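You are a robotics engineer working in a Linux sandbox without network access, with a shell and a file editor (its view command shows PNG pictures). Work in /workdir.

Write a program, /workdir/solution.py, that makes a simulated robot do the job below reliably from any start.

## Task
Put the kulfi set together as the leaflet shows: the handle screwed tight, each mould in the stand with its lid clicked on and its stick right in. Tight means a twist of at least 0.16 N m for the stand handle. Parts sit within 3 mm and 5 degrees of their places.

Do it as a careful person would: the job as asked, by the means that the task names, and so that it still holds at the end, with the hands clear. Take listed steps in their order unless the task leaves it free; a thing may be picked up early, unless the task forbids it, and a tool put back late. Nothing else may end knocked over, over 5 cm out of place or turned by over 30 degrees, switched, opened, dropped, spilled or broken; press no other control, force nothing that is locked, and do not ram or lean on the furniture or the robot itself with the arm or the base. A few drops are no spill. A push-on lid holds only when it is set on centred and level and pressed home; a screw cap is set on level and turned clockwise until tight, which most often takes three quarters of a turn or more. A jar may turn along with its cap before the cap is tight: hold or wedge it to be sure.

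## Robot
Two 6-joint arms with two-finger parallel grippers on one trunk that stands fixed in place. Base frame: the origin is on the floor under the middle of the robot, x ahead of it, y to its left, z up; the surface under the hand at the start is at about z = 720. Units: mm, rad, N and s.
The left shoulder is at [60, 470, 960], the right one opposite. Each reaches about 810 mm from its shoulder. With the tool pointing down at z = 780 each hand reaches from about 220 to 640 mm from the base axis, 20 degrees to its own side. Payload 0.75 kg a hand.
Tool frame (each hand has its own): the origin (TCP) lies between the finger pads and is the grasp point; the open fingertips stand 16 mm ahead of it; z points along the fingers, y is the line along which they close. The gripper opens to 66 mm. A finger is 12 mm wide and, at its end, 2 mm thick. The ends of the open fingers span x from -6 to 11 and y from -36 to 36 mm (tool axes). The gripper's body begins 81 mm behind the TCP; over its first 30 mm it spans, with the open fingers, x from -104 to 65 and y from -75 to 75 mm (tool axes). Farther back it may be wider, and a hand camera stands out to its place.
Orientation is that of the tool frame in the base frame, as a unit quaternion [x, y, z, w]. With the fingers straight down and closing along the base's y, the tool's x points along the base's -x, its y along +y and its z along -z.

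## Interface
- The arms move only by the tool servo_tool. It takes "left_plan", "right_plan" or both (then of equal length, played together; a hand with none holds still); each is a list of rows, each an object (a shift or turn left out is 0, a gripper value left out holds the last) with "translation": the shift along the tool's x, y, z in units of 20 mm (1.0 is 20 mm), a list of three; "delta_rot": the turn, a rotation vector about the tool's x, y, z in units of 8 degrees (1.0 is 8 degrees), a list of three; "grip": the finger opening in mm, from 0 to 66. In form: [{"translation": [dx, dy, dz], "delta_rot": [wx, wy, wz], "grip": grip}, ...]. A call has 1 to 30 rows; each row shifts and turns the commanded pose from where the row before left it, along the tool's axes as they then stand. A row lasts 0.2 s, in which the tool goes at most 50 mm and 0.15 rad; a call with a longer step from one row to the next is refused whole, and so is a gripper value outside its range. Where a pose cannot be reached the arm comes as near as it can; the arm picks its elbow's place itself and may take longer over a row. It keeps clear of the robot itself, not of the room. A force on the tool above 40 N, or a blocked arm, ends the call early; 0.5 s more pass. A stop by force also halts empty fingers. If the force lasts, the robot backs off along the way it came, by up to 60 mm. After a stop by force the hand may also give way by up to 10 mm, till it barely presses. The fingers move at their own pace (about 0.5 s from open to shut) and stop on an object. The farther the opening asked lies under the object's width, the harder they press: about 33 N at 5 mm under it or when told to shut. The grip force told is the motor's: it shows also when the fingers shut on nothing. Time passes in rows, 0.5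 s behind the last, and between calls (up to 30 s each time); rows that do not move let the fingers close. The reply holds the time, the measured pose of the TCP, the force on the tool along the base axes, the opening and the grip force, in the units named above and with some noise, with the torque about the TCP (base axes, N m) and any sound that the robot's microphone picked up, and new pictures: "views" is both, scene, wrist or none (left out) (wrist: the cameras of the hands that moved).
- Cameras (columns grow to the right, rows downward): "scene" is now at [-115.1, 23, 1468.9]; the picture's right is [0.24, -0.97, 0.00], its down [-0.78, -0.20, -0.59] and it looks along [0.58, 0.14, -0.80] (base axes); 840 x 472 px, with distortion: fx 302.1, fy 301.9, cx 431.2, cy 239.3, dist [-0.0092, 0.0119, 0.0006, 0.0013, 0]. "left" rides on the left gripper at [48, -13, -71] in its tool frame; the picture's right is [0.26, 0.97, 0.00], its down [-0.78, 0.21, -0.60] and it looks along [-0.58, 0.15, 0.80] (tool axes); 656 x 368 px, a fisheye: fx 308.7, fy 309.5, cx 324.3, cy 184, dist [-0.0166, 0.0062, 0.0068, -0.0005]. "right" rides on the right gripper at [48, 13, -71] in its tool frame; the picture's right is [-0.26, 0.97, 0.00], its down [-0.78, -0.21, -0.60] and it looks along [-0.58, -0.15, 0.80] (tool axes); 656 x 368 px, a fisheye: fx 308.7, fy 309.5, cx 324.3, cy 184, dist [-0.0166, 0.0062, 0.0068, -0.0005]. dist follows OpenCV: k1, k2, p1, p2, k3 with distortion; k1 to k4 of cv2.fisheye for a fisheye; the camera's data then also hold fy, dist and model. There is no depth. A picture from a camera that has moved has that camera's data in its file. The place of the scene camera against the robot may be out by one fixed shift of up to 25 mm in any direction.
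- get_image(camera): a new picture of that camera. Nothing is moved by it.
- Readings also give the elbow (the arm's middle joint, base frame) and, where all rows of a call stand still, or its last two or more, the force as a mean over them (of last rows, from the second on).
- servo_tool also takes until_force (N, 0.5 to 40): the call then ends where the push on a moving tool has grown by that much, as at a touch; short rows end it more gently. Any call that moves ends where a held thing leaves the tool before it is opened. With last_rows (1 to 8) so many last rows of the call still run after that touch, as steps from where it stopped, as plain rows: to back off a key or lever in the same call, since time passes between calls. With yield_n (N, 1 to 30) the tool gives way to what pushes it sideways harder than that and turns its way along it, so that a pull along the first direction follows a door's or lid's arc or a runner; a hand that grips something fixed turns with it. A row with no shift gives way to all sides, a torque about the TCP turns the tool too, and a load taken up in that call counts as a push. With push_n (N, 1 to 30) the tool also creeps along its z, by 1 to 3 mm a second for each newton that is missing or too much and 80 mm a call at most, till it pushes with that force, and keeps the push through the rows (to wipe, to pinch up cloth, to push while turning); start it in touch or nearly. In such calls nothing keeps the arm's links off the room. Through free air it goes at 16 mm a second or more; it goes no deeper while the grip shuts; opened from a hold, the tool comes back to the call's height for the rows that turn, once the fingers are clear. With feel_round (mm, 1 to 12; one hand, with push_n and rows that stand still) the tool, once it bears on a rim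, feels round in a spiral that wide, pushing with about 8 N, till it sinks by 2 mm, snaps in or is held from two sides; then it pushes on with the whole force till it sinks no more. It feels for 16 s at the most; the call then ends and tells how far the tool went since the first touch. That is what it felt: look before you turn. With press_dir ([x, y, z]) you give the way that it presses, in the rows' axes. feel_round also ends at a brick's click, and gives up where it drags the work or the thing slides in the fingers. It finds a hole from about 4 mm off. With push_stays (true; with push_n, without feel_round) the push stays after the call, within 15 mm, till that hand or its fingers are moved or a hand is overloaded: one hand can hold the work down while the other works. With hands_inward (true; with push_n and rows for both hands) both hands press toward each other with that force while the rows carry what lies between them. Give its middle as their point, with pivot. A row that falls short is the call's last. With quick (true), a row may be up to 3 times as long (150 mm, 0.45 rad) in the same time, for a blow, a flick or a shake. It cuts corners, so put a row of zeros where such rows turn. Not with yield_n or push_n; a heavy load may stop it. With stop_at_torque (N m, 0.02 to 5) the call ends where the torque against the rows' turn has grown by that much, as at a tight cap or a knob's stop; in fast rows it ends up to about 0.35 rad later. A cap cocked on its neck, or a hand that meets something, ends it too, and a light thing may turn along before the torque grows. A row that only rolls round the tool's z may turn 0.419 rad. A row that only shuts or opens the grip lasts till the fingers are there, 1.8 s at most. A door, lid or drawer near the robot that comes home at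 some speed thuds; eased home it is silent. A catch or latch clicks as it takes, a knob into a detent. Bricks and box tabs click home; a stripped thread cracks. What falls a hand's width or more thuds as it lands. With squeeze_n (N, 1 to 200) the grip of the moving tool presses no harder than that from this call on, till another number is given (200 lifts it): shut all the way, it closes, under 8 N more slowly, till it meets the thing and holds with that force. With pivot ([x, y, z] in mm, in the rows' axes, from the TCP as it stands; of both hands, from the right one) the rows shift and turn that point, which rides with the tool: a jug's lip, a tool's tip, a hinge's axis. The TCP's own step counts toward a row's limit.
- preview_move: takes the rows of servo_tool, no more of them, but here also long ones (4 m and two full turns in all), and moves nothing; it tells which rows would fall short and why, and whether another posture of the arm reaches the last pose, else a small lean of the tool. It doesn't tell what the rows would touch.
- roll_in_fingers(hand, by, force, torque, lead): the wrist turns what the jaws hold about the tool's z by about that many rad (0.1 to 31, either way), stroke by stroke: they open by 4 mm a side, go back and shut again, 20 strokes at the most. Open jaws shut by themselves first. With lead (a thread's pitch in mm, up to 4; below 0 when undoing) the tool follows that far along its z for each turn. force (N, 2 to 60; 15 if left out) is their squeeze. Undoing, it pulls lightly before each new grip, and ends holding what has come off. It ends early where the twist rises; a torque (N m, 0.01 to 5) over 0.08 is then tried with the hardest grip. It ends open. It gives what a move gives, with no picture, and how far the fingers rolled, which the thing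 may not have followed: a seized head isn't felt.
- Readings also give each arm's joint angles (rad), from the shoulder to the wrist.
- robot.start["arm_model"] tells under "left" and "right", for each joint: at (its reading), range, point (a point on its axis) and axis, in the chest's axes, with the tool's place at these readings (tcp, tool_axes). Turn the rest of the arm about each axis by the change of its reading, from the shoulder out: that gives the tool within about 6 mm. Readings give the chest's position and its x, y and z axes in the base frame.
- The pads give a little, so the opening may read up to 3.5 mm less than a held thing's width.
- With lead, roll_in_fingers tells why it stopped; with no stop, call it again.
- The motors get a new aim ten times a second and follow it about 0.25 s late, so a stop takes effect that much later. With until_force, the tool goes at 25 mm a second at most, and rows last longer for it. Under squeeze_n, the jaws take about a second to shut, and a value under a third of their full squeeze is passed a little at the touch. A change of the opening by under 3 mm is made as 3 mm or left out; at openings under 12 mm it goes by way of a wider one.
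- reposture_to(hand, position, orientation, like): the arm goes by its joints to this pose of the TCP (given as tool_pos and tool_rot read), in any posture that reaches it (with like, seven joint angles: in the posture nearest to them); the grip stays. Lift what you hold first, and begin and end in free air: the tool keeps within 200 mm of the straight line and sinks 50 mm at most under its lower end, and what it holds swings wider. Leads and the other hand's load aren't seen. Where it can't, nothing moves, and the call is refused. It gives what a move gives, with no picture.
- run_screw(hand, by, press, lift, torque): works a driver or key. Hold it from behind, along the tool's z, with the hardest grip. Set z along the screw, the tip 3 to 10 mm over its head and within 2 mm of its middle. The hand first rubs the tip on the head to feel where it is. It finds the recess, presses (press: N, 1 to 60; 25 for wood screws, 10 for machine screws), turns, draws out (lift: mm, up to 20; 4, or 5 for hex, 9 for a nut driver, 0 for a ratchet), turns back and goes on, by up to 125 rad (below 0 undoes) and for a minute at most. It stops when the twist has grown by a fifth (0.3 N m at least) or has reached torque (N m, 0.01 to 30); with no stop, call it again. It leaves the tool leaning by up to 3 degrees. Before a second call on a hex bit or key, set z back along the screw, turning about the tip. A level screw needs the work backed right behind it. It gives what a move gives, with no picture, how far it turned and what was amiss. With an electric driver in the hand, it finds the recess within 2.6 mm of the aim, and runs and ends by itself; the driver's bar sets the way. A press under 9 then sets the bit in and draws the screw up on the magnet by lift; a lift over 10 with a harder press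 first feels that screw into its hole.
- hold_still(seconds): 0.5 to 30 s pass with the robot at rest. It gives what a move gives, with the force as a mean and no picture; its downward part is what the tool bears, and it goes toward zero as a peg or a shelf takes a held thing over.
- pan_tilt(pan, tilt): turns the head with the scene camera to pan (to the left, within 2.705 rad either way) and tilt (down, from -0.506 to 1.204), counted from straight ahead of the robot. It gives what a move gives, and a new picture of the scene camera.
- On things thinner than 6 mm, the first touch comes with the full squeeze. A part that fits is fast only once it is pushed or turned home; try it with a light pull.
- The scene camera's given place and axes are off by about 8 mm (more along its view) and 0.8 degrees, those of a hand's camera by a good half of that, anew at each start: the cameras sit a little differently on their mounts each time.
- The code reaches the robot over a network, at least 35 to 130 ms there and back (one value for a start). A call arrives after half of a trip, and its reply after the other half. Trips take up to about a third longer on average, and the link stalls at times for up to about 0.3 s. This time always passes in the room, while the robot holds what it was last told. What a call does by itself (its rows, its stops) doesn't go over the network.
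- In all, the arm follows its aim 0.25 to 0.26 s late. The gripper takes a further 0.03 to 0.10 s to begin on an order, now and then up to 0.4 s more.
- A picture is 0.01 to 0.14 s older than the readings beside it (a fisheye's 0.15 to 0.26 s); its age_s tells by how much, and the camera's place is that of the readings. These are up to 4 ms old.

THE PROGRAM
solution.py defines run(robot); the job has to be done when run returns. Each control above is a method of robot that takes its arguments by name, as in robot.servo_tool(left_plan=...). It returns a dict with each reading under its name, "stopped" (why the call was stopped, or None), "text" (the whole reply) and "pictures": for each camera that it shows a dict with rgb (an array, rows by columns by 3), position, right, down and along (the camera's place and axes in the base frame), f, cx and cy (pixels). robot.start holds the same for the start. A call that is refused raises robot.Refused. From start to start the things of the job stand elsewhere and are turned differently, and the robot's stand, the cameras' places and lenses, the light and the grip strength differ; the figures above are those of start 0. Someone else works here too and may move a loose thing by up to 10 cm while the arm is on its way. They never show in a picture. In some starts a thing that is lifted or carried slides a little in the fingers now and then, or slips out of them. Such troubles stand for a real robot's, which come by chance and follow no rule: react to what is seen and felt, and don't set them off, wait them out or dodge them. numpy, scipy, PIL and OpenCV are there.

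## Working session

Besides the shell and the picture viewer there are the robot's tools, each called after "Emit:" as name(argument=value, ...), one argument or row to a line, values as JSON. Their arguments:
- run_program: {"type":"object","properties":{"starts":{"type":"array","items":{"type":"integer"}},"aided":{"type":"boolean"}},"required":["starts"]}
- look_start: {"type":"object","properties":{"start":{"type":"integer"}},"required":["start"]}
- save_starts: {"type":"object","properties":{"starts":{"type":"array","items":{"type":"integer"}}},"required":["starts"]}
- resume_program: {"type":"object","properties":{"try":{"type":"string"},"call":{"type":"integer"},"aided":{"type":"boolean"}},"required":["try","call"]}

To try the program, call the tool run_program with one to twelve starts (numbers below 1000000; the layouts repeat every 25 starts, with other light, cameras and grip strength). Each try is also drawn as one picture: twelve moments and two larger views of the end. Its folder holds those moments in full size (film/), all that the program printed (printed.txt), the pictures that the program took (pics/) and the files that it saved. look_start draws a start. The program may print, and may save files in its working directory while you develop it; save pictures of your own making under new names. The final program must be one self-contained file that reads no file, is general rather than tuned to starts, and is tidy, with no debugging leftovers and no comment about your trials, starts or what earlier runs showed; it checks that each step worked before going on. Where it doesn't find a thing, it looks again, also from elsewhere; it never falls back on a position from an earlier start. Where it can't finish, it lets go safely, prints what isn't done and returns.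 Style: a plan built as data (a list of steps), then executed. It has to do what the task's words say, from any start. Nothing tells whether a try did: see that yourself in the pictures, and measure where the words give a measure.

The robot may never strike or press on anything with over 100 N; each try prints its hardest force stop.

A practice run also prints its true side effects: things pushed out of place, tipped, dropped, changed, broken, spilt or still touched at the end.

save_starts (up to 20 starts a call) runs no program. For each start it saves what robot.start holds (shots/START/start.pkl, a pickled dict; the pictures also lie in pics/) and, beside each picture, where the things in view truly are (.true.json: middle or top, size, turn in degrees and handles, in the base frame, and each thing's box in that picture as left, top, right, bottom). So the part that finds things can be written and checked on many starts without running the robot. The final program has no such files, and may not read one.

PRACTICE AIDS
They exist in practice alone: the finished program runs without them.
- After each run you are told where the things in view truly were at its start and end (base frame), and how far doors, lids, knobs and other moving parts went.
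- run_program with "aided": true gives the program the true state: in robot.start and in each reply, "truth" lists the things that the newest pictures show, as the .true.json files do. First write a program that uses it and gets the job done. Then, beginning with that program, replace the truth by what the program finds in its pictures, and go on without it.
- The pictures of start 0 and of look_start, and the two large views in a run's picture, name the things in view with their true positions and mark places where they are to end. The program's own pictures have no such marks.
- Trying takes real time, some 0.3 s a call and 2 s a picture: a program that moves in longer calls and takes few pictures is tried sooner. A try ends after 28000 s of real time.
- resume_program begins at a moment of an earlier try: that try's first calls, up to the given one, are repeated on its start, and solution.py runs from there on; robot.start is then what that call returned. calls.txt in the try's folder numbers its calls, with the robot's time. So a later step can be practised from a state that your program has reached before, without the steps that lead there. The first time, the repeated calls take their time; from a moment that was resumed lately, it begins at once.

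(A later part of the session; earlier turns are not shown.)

```bash
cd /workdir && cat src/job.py
```

```text
from carry import *  #dev
# ---------------------------------------------------------------- putting the set together

# Where a part goes in: the thing that takes it, the middle of the opening in that thing's axes, and how deep.
Joint = namedtuple("Joint", "base entry depth")

ON_STAND = (MOULD, LID, STICK)
HUB = len(SEATS)
PLACES = [*SEATS, 0 * UP]
LID_FOOT = SEAT_TOP + MOULD_HEIGHT - LID_OVERLAP
FOOT_HEIGHT = {HANDLE: HUB_TOP, MOULD: SEAT_TOP, LID: LID_FOOT, STICK: LID_FOOT + LID_HEIGHT - STICK_SHOULDER}
THREAD_LENGTH = 4.9
SCREW_REACH, SET_REACH = 555.0, 690.0
HALF_STROKE = 2.75
SNUG, TIGHT, WELL_TIGHT = 0.12, 0.18, 0.28


def likely_middle(misses):
    """Where an opening most likely is, from where it seems to be, after a part has missed it at these offsets."""
    spots = box(np.linspace(-4, 4, 33), np.linspace(-4, 4, 33), [0])
    odds = np.exp(-(spots ** 2).sum(1) / 3)
    for miss in misses:
        odds *= 1 - 0.8 * np.exp(-((spots - miss)[:, :2] ** 2).sum(1) / 5)
    return spots[np.argmax(odds)]


def righting_cost(way):
    """The cost of a way to pick up a part that is askew: the arm has to reach it when it is upright, too."""
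    upright = grasp_pose(way.thing.kind, pose(way.thing.at[:3, 3]), way.heading, way.lean)
    return way.cost + max(0.0, wrist_reach(way.arm.hand, upright) - EASY_REACH + 25)


def expect_in(thing, joint):
    thing.frame.reset(joint.base.frame, pose(joint.entry - joint.depth * UP), SET_IN)


class Job(Carrier):
    def __init__(self, robot):
        super().__init__(robot)
        self.stacks = [[] for _ in PLACES]
        self.clicked, self.misses = {}, []
        self.in_doubt, self.looked_over = True, False

    # ------------------------------------------------------------ what is done and what is open

    def has_fitted(self, kind, count):
        return kind.count - len(self.loose(kind)) >= count

    def loose(self, kind):
        return [t for t in self.inventory if t.kind is kind and not any(t in stack for stack in self.stacks)]

    def unfit(self, thing):
        """Count a part and those on it as not fitted any more, but a tight handle just as not tight."""
        for stack in self.stacks:
            if thing in stack and not (thing is self.handle and self.tight):
                del stack[stack.index(thing):]
        self.tight &= thing is not self.handle

    def lose(self, thing, reason):
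        self.unfit(thing)
        return super().lose(thing, reason)

    def open_joints(self, kind):
        """The joints that a part of that kind can go into next, by the number of their place."""
        if kind is HANDLE:
            return {HUB: Joint(self.stand, STUD_TOP * UP, STUD_TOP - HUB_TOP - THREAD_LENGTH * (not self.tight))}
        return {number: Joint(self.stand, SEATS[number] + RING_TOP * UP, RING_TOP - SEAT_TOP) if kind is MOULD else
                Joint(stack[-1], MOULD_HEIGHT * UP, LID_OVERLAP) if kind is LID else
                Joint(stack[-1], LID_HEIGHT * UP, STICK_SHOULDER)
                for number, stack in enumerate(self.stacks[:HUB]) if len(stack) == ON_STAND.index(kind)}

    def check_seat(self, thing, number):
        T = inv(self.stand.at) @ thing.at
        height = FOOT_HEIGHT[thing.kind] + THREAD_LENGTH * (thing is self.handle and not self.tight)
        off = apply(T, thing.kind.height / 2 * UP) - PLACES[number] - (height + thing.kind.height / 2) * UP
        print("FITTED", thing.kind.name, number, off, T[:2, 2], "t", self.robot.t)  #dev
        if np.linalg.norm(off) > 2.8 or T[2, 2] < np.cos(0.08):
            self.unfit(thing)
            raise Trouble("the %s does not sit in its place" % thing.kind.name)

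    # ------------------------------------------------------------ choosing what goes where

    def best_put(self, arm, thing, lean):
        """The least effort to fit a part that is held with that lean, with the heading and the place's number."""
        best = (np.inf, None, None)
        for number, joint in self.open_joints(thing.kind).items():
            space = self.space(without=[thing] + [joint.base] * (joint.base is not self.stand))
            home = pose(apply(joint.base.at, joint.entry) - joint.depth * UP)
            cost, heading = self.best_heading(arm, space, thing.kind, home, lean, joint.depth + 22)
            best = min(best, (cost, heading, number), key=first)
        return best

    def get_at(self, things):
        """The ways to pick up one of these things; where there is none, it or the stand is moved for the next time."""
        if ways := self.ways_to_pick(things):
            return ways
        kind, spot = things[0].kind, things[0].at[:3, 3]
        if not any(lies(thing.at) and self.lay_handy(thing) for thing in things):
            place_cost = self.place_cost(nearest(self.arms, spot), kind)
            room = min(np.linalg.norm(self.stand.at[:3, 3] - spot) + 70, 280)
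            self.bring_stand(lambda T: place_cost(T) + max(0.0, room - np.linalg.norm(T[:3, 3] - spot)) / 8)
        raise Trouble("no hand could get at a %s" % kind.name)

    def choose(self, kind):
        """The easiest way to pick up a part of that kind so that it can be fitted; the stand is moved if need be."""
        if askew := [thing for thing in self.loose(kind) if thing.rides_on(self.stand.frame)]:
            return min(self.get_at(askew), key=righting_cost)
        for moves_left in (2, 1, 0):
            picks, puts = self.get_at(self.loose(kind)), {}
            for way in picks:
                if (way.arm, way.lean) not in puts:
                    put_cost = self.best_put(way.arm, way.thing, way.lean)[0]
                    puts[way.arm, way.lean] = way._replace(cost=way.cost + put_cost)
            best = min(puts.values(), key=first)
            print("CHOOSE", kind.name, best.arm.hand, "lean %.0f pick %.1f all %.1f" % (np.degrees(best.lean), picks[0].cost, best.cost))  #dev
            if best.cost < (picks[0].cost + EASY if moves_left == 2 else np.inf):
                return best
            if moves_left:
                self.bring_stand(self.place_cost(picks[0].arm, kind))
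        if kind is STICK:
            raise Trouble("no hand can bring a stick to its place")
        return picks[0]

    def place_cost(self, arm, kind):
        """How awkward the open places are for an arm, as a function of the stand's pose."""
        seats = np.array([SEATS[number] for number in self.open_joints(MOULD if kind is HANDLE else kind)])

        def cost(T):
            outward, to_shoulder = (seats @ T[:3, :3].T)[:, :2], (SHOULDER[arm.hand] - apply(T, seats))[:, :2]
            distance = np.linalg.norm(to_shoulder, axis=1)
            facing = (outward * to_shoulder).sum(1) / (RING_SPACING * distance)
            each = np.maximum(np.abs(distance - 440) - 70, 0) / 40 + 4 * np.maximum(-0.3 - facing, 0)
            return each.min() + np.minimum(each, 4).mean() + 5 * (kind is HANDLE and self.beyond_reach(arm, T))
        return cost

    def beyond_reach(self, setter, T):
        """By how much the stand at T is too far for that arm to set the handle on, or for any arm to turn it."""
        return max(0.0, min(span(arm, T[:3, 3]) for arm in self.arms) - SCREW_REACH, span(setter, T[:3, 3]) - SET_REACH)

    # ------------------------------------------------------------ fitting a part

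    def fit(self, kind):
        """Bring one more part of that kind into its joint; a mould that has fallen over is only stood up."""
        if not self.holder():
            way = self.choose(kind)
            if self.shaken:
                self.look_over()
            fallen = lies(way.thing.at)
            self.take(way)
            if fallen and kind is MOULD:
                return self.put_down(way.arm)
        arm = self.holder()
        thing, lean = arm.held, held_lean(arm.held)
        if thing in self.clicked:
            return self.insert(arm, self.clicked[thing], arm.at[:3, :3])
        _, heading, number = self.best_put(arm, thing, lean)
        if number is None or thing.kind not in (kind, STICK):
            if thing.kind is kind is STICK:
                self.bring_stand(self.place_cost(arm, kind))
            else:
                self.put_down(arm)
            raise Trouble("the %s could not be fitted the way it was held" % thing.kind.name)
        self.insert(arm, number, hand_axes(heading, lean))

    def insert(self, arm, number, axes):
        """Put the held part into the joint at that place, with the tool at these axes and the other hand watching.

        A lid that has clicked has been lifted with its mould, which is still in its ring, to set that upright.
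        """
        thing, kind, watcher = arm.held, arm.held.kind, self.other(arm)
        joint, aside = self.open_joints(kind)[number], likely_middle(self.misses)

        def foot(height):
            return apply(joint.base.at, joint.entry) + aside + height * UP

        def held_at(height):
            return upright_pose(thing.frame.T, foot(height), axes)

        if thing in self.clicked:
            joint.base.frame.reset(self.stand.frame, pose(SEATS[number] + SEAT_TOP * UP), FIXED)
        else:
            self.go_to_work(arm, [held_at(22), held_at(-joint.depth)])
            self.check_hold(arm)
        self.watch(watcher, foot(3), [backed(held_at(-joint.depth), 60), held_at(-joint.depth), held_at(8)], [thing])
        self.see(watcher, thing)
        if self.misses and joint.base is not self.stand and thing not in self.clicked:
            self.look(watcher, joint.base)
            self.check_seat(joint.base, number)
        arm.move(held_at(11), step=5.0)
        arm.creep(thing.frame.T[:3, 3], foot(5))
        self.check_hold(arm)
        self.see(watcher, thing)
        try:
            self.heard = ""
            self.lower(arm, foot, joint.depth - 3 * (kind is STICK))
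            if kind is LID and thing not in self.clicked:
                self.click(arm, foot(0), axes)
                self.clicked[thing] = number
        except Trouble:
            arm.move(shifted(arm.at, (foot(20) - thing.at[:3, 3]) * UP), step=8.0)
            raise
        finally:
            for part in [self.stand] + self.stacks[number]:
                self.doubt(part, 0.4)
        expect_in(thing, joint)
        let_go(arm)
        self.confirm(thing, arm, watcher)
        self.check_seat(thing, number)
        self.stacks[number].append(thing)
        self.looked_over = False

    def see(self, arm, thing):
        """Make sure of where a part is against the stand; a mould needs no more than the camera of its own hand."""
        stand_seen, seen = self.look(arm, self.stand, thing)
        if stand_seen is False or not (seen or thing.kind is MOULD):
            self.confirm(thing if stand_seen and thing.rides_on(self.stand.frame) else self.stand, arm)
            raise Trouble("the %s is not to be seen at the stand" % thing.kind.name)

    def lower(self, arm, foot, depth):
        """Let the held part down into its joint, but not where it is held up."""
        thing = arm.held
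        arm.settle(thing.frame.T[:3, 3], foot(2.5), 0.8, 1.5, 4)
        landed = None
        for height in [h for h in (-1.5, -4, -8, -14, -23, -36, -52) if h > 2 - depth] + [-depth]:
            arm.creep(thing.frame.T[:3, 3], foot(height), free=False)
            off = thing.at[:3, 3] - foot(height)
            landed = off + likely_middle(self.misses) if landed is None else landed
            print("    lower", height, thing.at[:3, 3] - foot(0), arm.force)  #dev
            if off[2] > (3.2 if height > -5 else 6.0):
                self.misses.append(landed)
                raise Trouble("the %s does not go in" % thing.kind.name)

    def click(self, arm, middle, axes):
        """Press the held lid down, harder and harder, until it snaps."""
        lid, trim = arm.held, 0 * UP
        for force in range(5, 34, 4):
            off = (middle - lid.at[:3, 3]) * (1, 1, 0)
            trim = np.clip(trim + 0.5 * off, -3, 3)
            stopped = arm.press(upright_pose(lid.frame.T, lid.at[:3, 3] + off + trim, axes), LID.pad, force)
            print("    press", force, lid.at[:3, 3] - middle, lid.at[:2, 2] * 57.3, arm.force)  #dev
            if stopped or "snap" in self.heard or lid.at[2, 3] < middle[2] - 2 * LID_OVERLAP:
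                break
        arm.press(upright_pose(lid.frame.T, np.r_[middle[:2], lid.at[2, 3]], axes), LID.pad, 0)
        if "snap" not in self.heard:
            raise Trouble("the lid does not click")

    # ------------------------------------------------------------ the handle

    def set_handle_on(self):
        setter = self.holder() or self.get_at([self.handle])[0].arm
        if self.beyond_reach(setter, self.stand.at) > 10 and not self.handle.rides_on(self.stand.frame):
            if setter.held:
                self.put_down(setter)
            self.bring_stand(self.place_cost(setter, HANDLE))
        self.fit(HANDLE)

    def screw(self):
        """Turn the handle stroke by stroke, pressing the stand down, until the twist stops a slow stroke."""
        stand, handle = self.stand, self.handle
        arm = nearest(self.free_arms, stand.at[:3, 3])
        if span(arm, stand.at[:3, 3]) > SCREW_REACH + 20:
            self.bring_stand(lambda T: max(span(arm, T[:3, 3]), SCREW_REACH - 10))

        def on_knob(roll=-HALF_STROKE):
            upright = pose(apply(handle.at, HANDLE.grip_height * UP) - HANDLE.grip_height * UP)
            return grasp_pose(HANDLE, upright, bearing(arm.hand, stand.at[:3, 3]) - roll, 0.0)

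        def stroke(angle, pace, push, twist):
            arm.move(on_knob())
            arm.settle(HANDLE.pad, apply(handle.at, HANDLE.grip_height * UP), 0.9, 2.5, 3)
            self.shut_on(arm, handle)
            arm.press(on_knob(), HANDLE.pad, push)
            stopped = arm.roll(angle, pace, stop_at_torque=twist)
            self.state(arm, "rolled %s %.2f %.2f" % (bool(stopped), twist, arm.joints[5] + HALF_STROKE))  #dev
            arm.press(arm.at, HANDLE.pad, 0)
            arm.grip(HANDLE.grip_width + FINGER_ROOM)
            arm.roll(-HALF_STROKE - arm.joints[5])
            stand.frame.loosen(SLID * (2, 2, 1, 1, 1, 5))
            handle.frame.reset(stand.frame, pose(handle.frame.T[2, 3] * UP), (0.2, 0.2, 1.0, 0.005, 0.005, 1e-4))
            self.see(self.other(arm), handle)
            print("  foot", handle.frame.T[:3, 3], self.true(handle), self.true(stand))  #dev
            return "torque" in str(stopped)

        sweep = [on_knob(roll) for roll in np.linspace(-HALF_STROKE, HALF_STROKE, 7)]
        self.go_to_work(arm, [backed(on_knob(), 45)] + sweep, HANDLE.grip_width + FINGER_ROOM)
        self.watch(self.other(arm), apply(stand.at, 80 * UP), sweep, [handle, stand])
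        self.see(self.other(arm), handle)
        print("  foot", handle.frame.T[:3, 3], self.true(handle), self.true(stand))  #dev
        wanted = WELL_TIGHT
        for _ in range(10):
            if stroke(2 * HALF_STROKE, 0.3, 8, SNUG):
                self.tight = stroke(0.56, 0.02, 14, wanted) and handle.frame.T[2, 3] < HUB_TOP + 1.5
                wanted = max(TIGHT, wanted - 0.05)
            if self.tight:
                return arm.move(backed(on_knob(), 45))
        raise Trouble("the handle does not get tight")

    # ------------------------------------------------------------ checking and recovering

    def take_stock(self):
        """Free the hands that hold nothing, and find all things whose places are not known."""
        for arm in self.arms:
            if arm.held and arm.width < EMPTY:
                print(self.lose(arm.held, "has slipped out of the fingers"))
            if arm.held:
                self.find_in_fingers(arm)
            elif arm.shut:
                let_go(arm)
        self.survey()
        for thing in self.missing:
            if not (self.stand.found and thing.kind in FOOT_HEIGHT and self.find_on_stand(thing)):
                raise Trouble("a %s cannot be found" % thing.kind.name)
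        self.clicked = {lid: number for lid, number in self.clicked.items() if lid.frame.parent is not self.world.table}
        self.in_doubt = False

    def find_on_stand(self, thing):
        """Look for a part in the joints that it may have dropped into."""
        for number, joint in self.open_joints(thing.kind).items():
            expect_in(thing, joint)
            thing.found = True
            thing.found = self.inspect(thing)
            if thing.found:
                if thing.kind is not LID or thing in self.clicked:
                    self.stacks[number].append(thing)
                return True
        return False

    def look_over(self):
        """See the parts on the stand anew, but for moulds under lids, and check that each sits in its place."""
        parts = [(t, number) for number, stack in enumerate(self.stacks) for t in stack
                 if t.kind is not MOULD or number not in self.clicked.values()]
        self.just_seen.clear()
        for thing, _ in parts:
            self.doubt(thing, 0.6)
        for thing, number in parts:
            if not (thing in self.just_seen or self.inspect(thing) or thing.kind is MOULD):
                raise self.lose(thing, "is not where it was left")
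            self.check_seat(thing, number)
        self.shaken, self.looked_over = False, True

    def note_trouble(self):
        self.try_elsewhere()
        self.in_doubt = True

    def forget_troubles(self):
        self.spent_sights.clear()
        self.misses.clear()

    def give_up(self):
        """Set down what is held, and take the hands away."""
        for arm in self.arms:
            with suppress(Trouble, self.robot.Refused):
                if arm.held and arm.held not in self.clicked:
                    self.put_down(arm)
                elif arm.shut:
                    let_go(arm)
        with suppress(Trouble, self.robot.Refused):
            self.park_both()


# ---------------------------------------------------------------- the plan

Step = namedtuple("Step", "goal do is_done attempts")


def make_plan(job):
    goals = {MOULD: "put mould %d in the stand", LID: "click lid %d on", STICK: "put stick %d in"}
    fittings = [Step(goal % count, partial(job.fit, kind), partial(job.has_fitted, kind, count), 10)
                for kind, goal in goals.items() for count in range(1, kind.count + 1)]
    return [Step("find all the parts", job.take_stock, lambda: not job.in_doubt, 4),
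            Step("set the handle on the stand", job.set_handle_on, partial(job.has_fitted, HANDLE, 1), 10),
            Step("screw the handle tight", job.screw, lambda: job.tight, 6),
            *fittings,
            Step("look the set over", job.look_over, lambda: job.looked_over, 4),
            Step("take the hands clear", job.park_both, job.parked, 3)]


def run(robot):
    """Always do the first step of the plan that is not done, so that what has come undone is done again."""
    robot = Counted(robot)  #dev
    job = Job(robot)
    job = dev_job(job)  #dev
    plan, failures = make_plan(job), Counter()
    while undone := [step for step in plan if not step.is_done()]:
        step = undone[0]
        checkpoint(job, "s%02d" % plan.index(step))  #dev
        if failures[step.goal] == step.attempts:
            job.give_up()
            print("Not done:", "; ".join(step.goal for step in plan if not step.is_done()))
            return
        if step.goal not in failures:
            job.forget_troubles()
        try:
            step.do()
        except (Trouble, robot.Refused, np.linalg.LinAlgError) as trouble:
            print("TROUBLE", job.robot.n, "t", job.robot.t, end=" ")  #dev
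            print("%s: %s" % (step.goal, trouble))
            job.note_trouble()
        failures[step.goal] += not step.is_done()
    print("The kulfi set is put together.")
```

```bash
cd /workdir && cat src/carry.py src/eyes.py
```

```text
from survey import *  #dev
# ---------------------------------------------------------------- moving things about the table

Way = namedtuple("Way", "cost arm thing lean heading")

EASY, HANDY_LEAN = 1.2, np.radians(66)
STAND_WEIGHT, CARRY_REACH = 5.0, 535.0
HANGING = np.array([1.5, 1.5, 4.0, 0.025, 0.025, 0.15])


def lean_cost(lean):
    return 1.5 * (lean - 0.15) ** 2 + 2 * max(0.0, -lean)


def carry_poses(way, change, count=9):
    """Tool poses along a shift and turn of the thing that is held that way."""
    return [grasp_pose(way.thing.kind, shifted(way.thing.at, d[:3]), way.heading + d[5], way.lean)
            for d in np.linspace(0, change, count)]


class Carrier(Survey):
    def __init__(self, robot):
        super().__init__(robot)
        self.tight = self.shaken = False

    def rise(self, thing):
        """How far a thing has to be lifted to come free."""
        if thing.rides_on(self.stand.frame):
            return {MOULD: 55.0, STICK: 85.0}.get(thing.kind, 25.0)
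        return 52.0 if thing.kind is STICK else 25.0

    def ways_to_pick(self, things, leans=LEANS):
        """The ways to pick up any one of these things, the easiest first."""
        ways = [Way(cost + lean_cost(lean) * (not lies(thing.at)), arm, thing, lean, heading)
                for thing in things for space in [self.space(without=[thing])]
                for arm in self.free_arms for lean in leans
                for cost, heading in [self.best_heading(arm, space, thing.kind, thing.at, lean, self.rise(thing))]
                if np.isfinite(cost)]
        return sorted(ways, key=first)

    def take(self, way):
        self.pick(way.arm, way.thing, way.heading, way.lean)
        rise = self.rise(way.thing) * (way.thing.at[:3, 2] if way.thing.rides_on(self.stand.frame) else UP)
        take_along(way.arm, way.thing)
        way.arm.move(shifted(way.arm.at, rise))
        self.find_in_fingers(way.arm)

    def spots_around(self, arm):
        spots = [np.r_[SHOULDER[arm.hand][:2], self.world.table.at[2, 3]] + r * spoke
                 for r in range(330, 680, 30) for spoke in spokes(72)]
        return [spot for spot in spots if self.on_table(spot, 60.0)]

    def put_down(self, arm, path=()):
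        """Stand the held thing on a free spot of the table, away from a path of the stand."""
        thing, kind, lean = arm.held, arm.held.kind, held_lean(arm.held)
        space = self.space(without=[thing])
        taken = np.vstack([space.balls[:-1, :2]] + [apply(T, STAND.cloud[::8])[:, :2] for T in path])
        near = [(max(0.0, 80 - room) / 20 + np.linalg.norm(spot - thing.at[:3, 3]) / 200, spot)
                for spot in self.spots_around(arm)
                for room in [np.linalg.norm(taken - spot[:2], axis=1).min()] if room > kind.radius + 20]
        least, heading, foot = np.inf, None, None
        for base, spot in sorted(near, key=first):
            if base < least:
                cost, turn = self.best_heading(arm, space, kind, pose(spot), lean, 25.0)
                least, heading, foot = min((least, heading, foot), (base + cost / 2, turn, spot), key=first)
        if foot is None:
            raise Trouble("there is no room on the table for the %s" % kind.name)

        def held_at(height):
            return upright_pose(thing.frame.T, foot + height * UP, hand_axes(heading, lean))

        self.go_to_work(arm, [held_at(20), held_at(0)])
        self.find_in_fingers(arm)
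        arm.move(held_at(7), step=5.0)
        arm.creep(thing.frame.T[:3, 3], foot - 0.5 * UP, free=False)
        thing.frame.reset(self.world.table, pose(thing.at[:3, 3] * (1, 1, 0)), 3 * SLID)
        let_go(arm)
        self.confirm(thing, arm)

    def handy_place(self, way, kind):
        """A free pose to lay a thing at that is held that way, where it can be taken so as to stand it up; or None."""
        arm, thing = way.arm, way.thing
        hold = inv(thing.at) @ grasp_pose(thing.kind, thing.at, way.heading, way.lean)
        rest = shifted(thing.at, -np.r_[apply(thing.at, kind.grip_height * UP)[:2], self.world.table.at[2, 3]])
        space, width = self.space(without=[thing]), thing.kind.grip_width + FINGER_ROOM
        taken = KDTree(space.balls[:, :2])

        def grasps(T):
            return [T @ hold, grasp_pose(kind, T, azimuth(T[:3, 2]), HANDY_LEAN)]

        def cost(T):
            shift = np.linalg.norm((T - thing.at)[:3, 3])
            return shift / 200 + sum(effort(arm.hand, grasp, np.inf) for grasp in grasps(T))

        def is_free(T):
            return (taken.query(apply(T, kind.cloud[::9])[:, :2])[0].min() > 40 and self.on_table(T[:3, 3], 60.0)
                    and space.least(arm, [backed(grasp, by) for grasp in grasps(T) for by in (0, 70)], width) > 4)

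        places = [pose(spot, rot_z(azimuth(turn))) @ rest for spot in self.spots_around(arm) for turn in spokes(12)]
        return next(filter(is_free, sorted(places, key=cost)), None)

    def lay_handy(self, thing):
        """Move a thing that has fallen over to a handy place; tells whether there was a way to do that."""
        kind = thing.kind
        with thing.handled_lying():
            for way in self.ways_to_pick([thing], LYING_LEANS)[:3]:
                if (place := self.handy_place(way, kind)) is not None:
                    print("STAND lay", way.arm.hand, round(np.degrees(way.lean)), place[:3, 3], place[:3, 2])  #dev
                    former = thing.at
                    self.take(way)
                    try:
                        self.lay_down(way.arm, place)
                    except NoWay:
                        self.lay_down(way.arm, former)
                    self.confirm(thing, way.arm)
                    return True
        return False

    def lay_down(self, arm, place):
        thing, point = arm.held, arm.held.kind.grip_height * UP
        self.go_to_work(arm, [shifted(place, height * UP) @ inv(thing.frame.T) for height in (25, 0)])
        self.find_in_fingers(arm)
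        arm.move(shifted(place, 7 * UP) @ inv(thing.frame.T), step=5.0)
        arm.creep(apply(thing.frame.T, point), apply(place, point), free=False)
        thing.frame.reset(self.world.table, inv(self.world.table.at) @ place, 3 * SLID)
        let_go(arm)

    def stand_moves(self, cost):
        """Shifts and turns of the stand, the best first, each with how high to carry it and what is in the way."""
        here, choices = self.stand.at, []
        others = [t for t in self.things if not t.rides_on(self.stand.frame) and t.frame.parent is self.world.table]
        clouds = [apply(t.at, t.kind.cloud)[::3] for t in others]
        points, owner = np.vstack(clouds), np.repeat(np.arange(len(others)), [len(c) for c in clouds])
        shifts = [0 * UP] + [r * spoke for r in (25, 50, 80, 110, 145, 180, 220, 260, 310) for spoke in spokes(24)]
        changes = [np.r_[shift, 0, 0, turn] for shift in shifts if self.on_table(here[:3, 3] + shift, 95.0)
                   for turn in np.radians(np.arange(-180, 181, 15))]
        rated = [(cost(nudge(here, d)) + np.linalg.norm(d[:3]) / 250 + 0.15 * abs(d[5]), d) for d in changes]
        for base, change in sorted(rated, key=first):
            if sum(choice[0] < base for choice in choices) > 40:
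                break
            poses = between(here, nudge(here, change), 30.0, 0.3)
            gaps = np.array([np.abs(apply(inv(T), points)[:, :2]).max(1) - PLATE for T in poses])
            swept = {others[k] for k in owner[gaps.min(0) < 7]}
            blocking = {others[k] for k in owner[gaps[-1] < 14]} | {t for t in swept if t.kind is not LID}
            if all(t.kind in (MOULD, LID, HANDLE) for t in blocking):
                lift = 40.0 if swept - blocking else 15.0
                choices.append((base + 2.5 * len(blocking) + lift / 30, change, lift, blocking))
        return [choice[1:] for choice in sorted(choices, key=first)]

    def bring_stand(self, cost):
        """Carry the stand to where the cost is least, after clearing its path."""
        can_be_cleared = lru_cache(lambda thing: bool(self.ways_to_pick([thing])))
        for change, lift, blocking in self.stand_moves(cost):
            if np.linalg.norm(change[:3]) < 30 and abs(change[5]) < 0.3:
                return
            if all(map(can_be_cleared, blocking)) and self.way_to_carry(change, lift, blocking):
                print("STAND", self.stand.at[:2, 3], change[[0, 1, 5]], lift, [t.kind.name for t in blocking])  #dev
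                while ways := self.ways_to_pick(blocking):
                    self.take(ways[0])
                    self.put_down(ways[0].arm, [nudge(self.stand.at, d) for d in np.linspace(0, change, 9)])
                    blocking.remove(ways[0].thing)
                if blocking:
                    raise Trouble("the path of the stand cannot be cleared")
                return self.carry_stand(change, lift)

    def way_to_carry(self, change, lift, without=()):
        """The easiest way to hold the stand, by its handle or else its stud, all through a move; or None."""
        grip = self.handle if self.handle.rides_on(self.stand.frame) else self.stand
        width, ways = grip.kind.grip_width + FINGER_ROOM, []
        space = self.space(without=[grip, *without])
        rest = self.space(without=[t for t in self.things if t.rides_on(self.stand.frame)] + [*without])
        for arm in self.free_arms:
            for lean in LEANS[1:9]:
                for heading in bearing(arm.hand, grip.at[:3, 3]) + TURNS:
                    way = Way(lean_cost(lean), arm, grip, lean, heading)
                    ends = carry_poses(way, change, 2)
                    reach = max(wrist_reach(arm.hand, T) for T in ends)
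                    if reach < EASY_REACH:
                        strain = max(0.0, reach - CARRY_REACH) / 8 + sum(effort(arm.hand, T, 20) for T in ends)
                        ways.append(way._replace(cost=way.cost + strain))
        for way in sorted(ways, key=first)[:25]:
            poses = carry_poses(way, change)
            moving = [shifted(T, lift * UP) for T in poses] + [poses[-1], backed(poses[-1], 60)]
            if (space.least(way.arm, [poses[0], backed(poses[0], 30), backed(poses[0], 70)], width) > 4
                    and rest.least(way.arm, moving, width) > 8
                    and np.abs(np.diff([solve(way.arm.hand, T) for T in poses], axis=0)).max() < 1):
                return way
        return None

    def carry_stand(self, change, lift):
        """Move the stand in short legs and see after each that it has followed: a quarter turn would not show."""
        way = self.way_to_carry(change, lift)
        if not way:
            raise Trouble("no hand can get at the stand")
        arm = way.arm
        print("STAND way lean %.0f reach" % np.degrees(way.lean), [round(wrist_reach(arm.hand, T)) for T in carry_poses(way, change, 2)])  #dev
        self.pick(arm, way.thing, way.heading, way.lean, carry_poses(way, change))
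        start, trim, self.shaken = self.stand.at, arm.trim, True
        taken = hold = inv(start) @ arm.at
        try:
            arm.trim = trim + arm.give(STAND_WEIGHT * UP)
            arm.settle(0 * UP, arm.at[:3, 3] + lift * UP, 4.0, 2.5, 3)
            lifted = hold = self.see_hold(arm, hold)
            for d in np.linspace(0, change, 2 + int(abs(change[5]) / 0.55))[1:]:
                arm.move(shifted(nudge(start, d), lift * UP) @ taken)
                hold = self.see_hold(arm, hold)
                if abs(azimuth((hold @ inv(lifted))[:3, 0])) > 0.15:
                    self.tight = False
                    raise Trouble("the stand does not turn with the hand")
        finally:
            arm.trim = trim
            self.set_stand_down(arm, hold)

    def see_hold(self, arm, hold):
        """The pose of the hand in the axes of the stand that it holds, seen anew; it has been hold."""
        self.stand.frame.reset(self.world.table, inv(self.world.table.at) @ arm.at @ inv(hold), HANGING, hold[2, 3])
        if arm.width < EMPTY or self.look(arm, self.stand)[0] is False:
            raise Trouble("the stand is no longer in the fingers")
        self.state(arm, "hanging z %.1f tilt %s lag %.3f" % (self.stand.frame.T[2, 3], (self.stand.at[:2, 2] * 171).round(1), azimuth((inv(self.stand.at) @ arm.at @ inv(hold))[:3, 0])))  #dev
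        return inv(self.stand.at) @ arm.at

    def set_stand_down(self, arm, hold):
        """Lower the stand until it is seen to stand flat: let go on an edge, it would jolt the moulds."""
        def flat():
            T = arm.at @ inv(hold)
            return pose(np.r_[T[:2, 3], self.world.table.at[2, 3]], rot_z(azimuth(T[:3, 0])))

        with suppress(Trouble):
            if arm.width > EMPTY:
                arm.move(flat() @ hold, step=3.0, free=False)
            for _ in range(4):
                hold = self.see_hold(arm, hold)
                miss = (flat() @ hold - arm.at)[:3, 3]
                print("    level", miss)  #dev
                if np.hypot(miss[0], miss[1]) < 2.0 and miss[2] > -1.2:
                    break
                arm.creep(0 * UP, arm.at[:3, 3] + miss - 0.5 * UP, free=False)
        self.stand.frame.reset(self.world.table, inv(self.world.table.at) @ flat(), 3 * SLID)
        self.state(arm, "down"); knob = apply(arm.at @ inv(hold), hold[2, 3] * UP); self.dev_release(arm)  #dev
        let_go(arm)
        self.confirm(self.stand, arm)
        print("    released", knob - apply(self.stand.at, hold[2, 3] * UP))  #dev
from room import *  #dev
# ---------------------------------------------------------------- keeping track with the hand cameras

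# Doubt about a pose, in its parent's axes: three shifts and three turns.
SLID = np.array([1.0, 1.0, 0.01, 1e-4, 1e-4, 0.03])
IN_FINGERS = np.array([1.0, 0.3, 1.0, 0.012, 0.03, 0.012])
LOOSE = np.array([1.0, 1.0, 1.0, 0.015, 0.015, 1e-4])
SET_IN = np.array([0.6, 0.6, 2.0, 0.01, 0.01, 1e-4])


class Bench:
    """The arms, the things before them and what has been heard."""

    def __init__(self, robot):
        self.robot, self.world, self.heard = robot, World(), ""
        self.inventory = [Thing(self.world, kind) for kind in KINDS for _ in range(kind.count)]
        self.stand, self.handle = self.inventory[:2]
        self.arms = [Arm(robot, self.world, hand, self.read) for hand in HANDS]
        self.finger_views, self.just_seen = dict.fromkeys(HANDS, 0), set()
        for arm in self.arms:
            arm.stay()

    def read(self, reply):
        for arm in self.arms:
            arm.read(reply)
        self.heard += str(reply.get("heard") or "")
        self.dev_read(reply)  #dev

    def other(self, arm):
        return self.arms[1 - self.arms.index(arm)]

    def holder(self):
        return next((arm for arm in self.arms if arm.held), None)

    @property
    def free_arms(self):
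        return [arm for arm in self.arms if not arm.held]

    @property
    def missing(self):
        return [thing for thing in self.inventory if not thing.found]

    @property
    def things(self):
        """The things whose places are known."""
        return [t for t in self.inventory if t.found and (self.stand.found or not t.rides_on(self.stand.frame))]

    def space(self, arm=None, without=(), balls=()):
        """The things that stay where they are and, given an arm, the other arm; over all that may be anywhere."""
        riding = [t for t in self.things if arm and t.rides_on(arm.tool)]
        balls = [*balls] + [arm_cloud(a.hand, a.joints, a.width) for a in self.arms if arm and a is not arm]
        unsure = [max(apply(t.at, t.kind.cloud)[:, 2].max(), TABLE_Z + t.kind.height) + 25 for t in self.inventory
                  if t.kind.support and not (t.seen and t in self.things)]
        return Space([t for t in self.things if t not in without and t not in riding], balls, max([TABLE_Z] + unsure))

    def blockers(self, camera, thing):
        back = inv(camera)
        hands = [(shape, back @ arm.at, 1.0) for arm in self.arms for shape in (finger_solids(round(arm.width)), BODY)
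                 if shape is not BODY or np.linalg.norm(arm.camera.at[:3, 3] - camera[:3, 3]) > 1]
        others = [(t.kind.shape, back @ t.at, 0.3) for t in self.things if t is not thing]
        return hands + [(PLATFORM, back, 0.0)] + others

    def recognise(self, picture, camera, thing, extra=0.0):
        """Take in where a picture shows a thing: True, False if it is not there, None if it cannot tell."""
        T, J, cov = self.world.expect(camera, thing.frame)
        tries, fewest_edges = (8, 120) if thing.kind is STAND else (4, 22)
        fit = locate(picture, thing.kind.shape, T, cov, self.blockers(camera.at, thing), tries)
        if not fit or fit.count < fewest_edges:
            return None
        found = camera.at @ fit.T
        twin = any(np.linalg.norm(found[:3, 3] - t.at[:3, 3]) < 2 * thing.kind.radius
                   for t in self.things if t.kind is thing.kind and t is not thing)
        needed = thing.kind.support + extra - 0.08 * (thing.seen and lies(thing.at))
        good = bool(fit.support - fit.luck > needed and fit.surprise < 30 and not twin)
        self.dev_fit(picture, thing, fit, good, T, cov, camera)  #dev
        if good:
            thing.seen = True
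            self.just_seen.add(thing)
            self.world.learn(J, cov, difference(fit.T, T), fit.information)
        return good

    def search(self, picture, camera, thing):
        """Like recognise, with more and more doubt about the place while the thing is not found."""
        seen = self.recognise(picture, camera, thing)
        for scale in (3, 10):
            if seen is False:
                cov = self.world.cov.copy()
                self.doubt(thing, scale)
                seen = bool(self.recognise(picture, camera, thing, 0.04))
                if not seen:
                    self.world.cov = cov
        return seen

    def doubt(self, thing, scale=1.0):
        held = isinstance(thing.frame.parent, Tool)
        flat = thing.frame.parent is self.world.table and (thing.kind is not STICK or lies(thing.at))
        thing.frame.loosen(scale * (IN_FINGERS if held else SLID if flat else LOOSE), thing.kind.grip_height)

    def look(self, arm, *wanted):
        """Take a picture with a hand camera; tells for each wanted thing whether it was seen."""
        picture = Picture(self.robot.get_image(camera=arm.hand)["pictures"][arm.hand])
        self.dev_picture(picture, arm)  #dev
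        if self.finger_views[arm.hand] < 4 and arm.width > 60:
            self.finger_views[arm.hand] += 1
            T, J, cov = self.world.expect(arm.camera, arm.tool)
            fit = locate(picture, finger_edges(arm.width), T, cov, [])
            if fit and fit.support > 0.6:
                self.world.learn(J, cov, difference(fit.T, T), fit.information)
        seen = {}
        for thing in sorted(self.things, key=lambda t: (t.kind is not STAND, t not in wanted)):
            if thing in wanted:
                seen[thing] = self.search(picture, arm.camera, thing)
            elif thing.kind.support and np.linalg.norm(thing.at[:3, 3] - arm.camera.at[:3, 3]) < 400:
                self.recognise(picture, arm.camera, thing, 0.03)
        self.dev_looked(arm, wanted)  #dev
        return [seen.get(thing) for thing in wanted]
```

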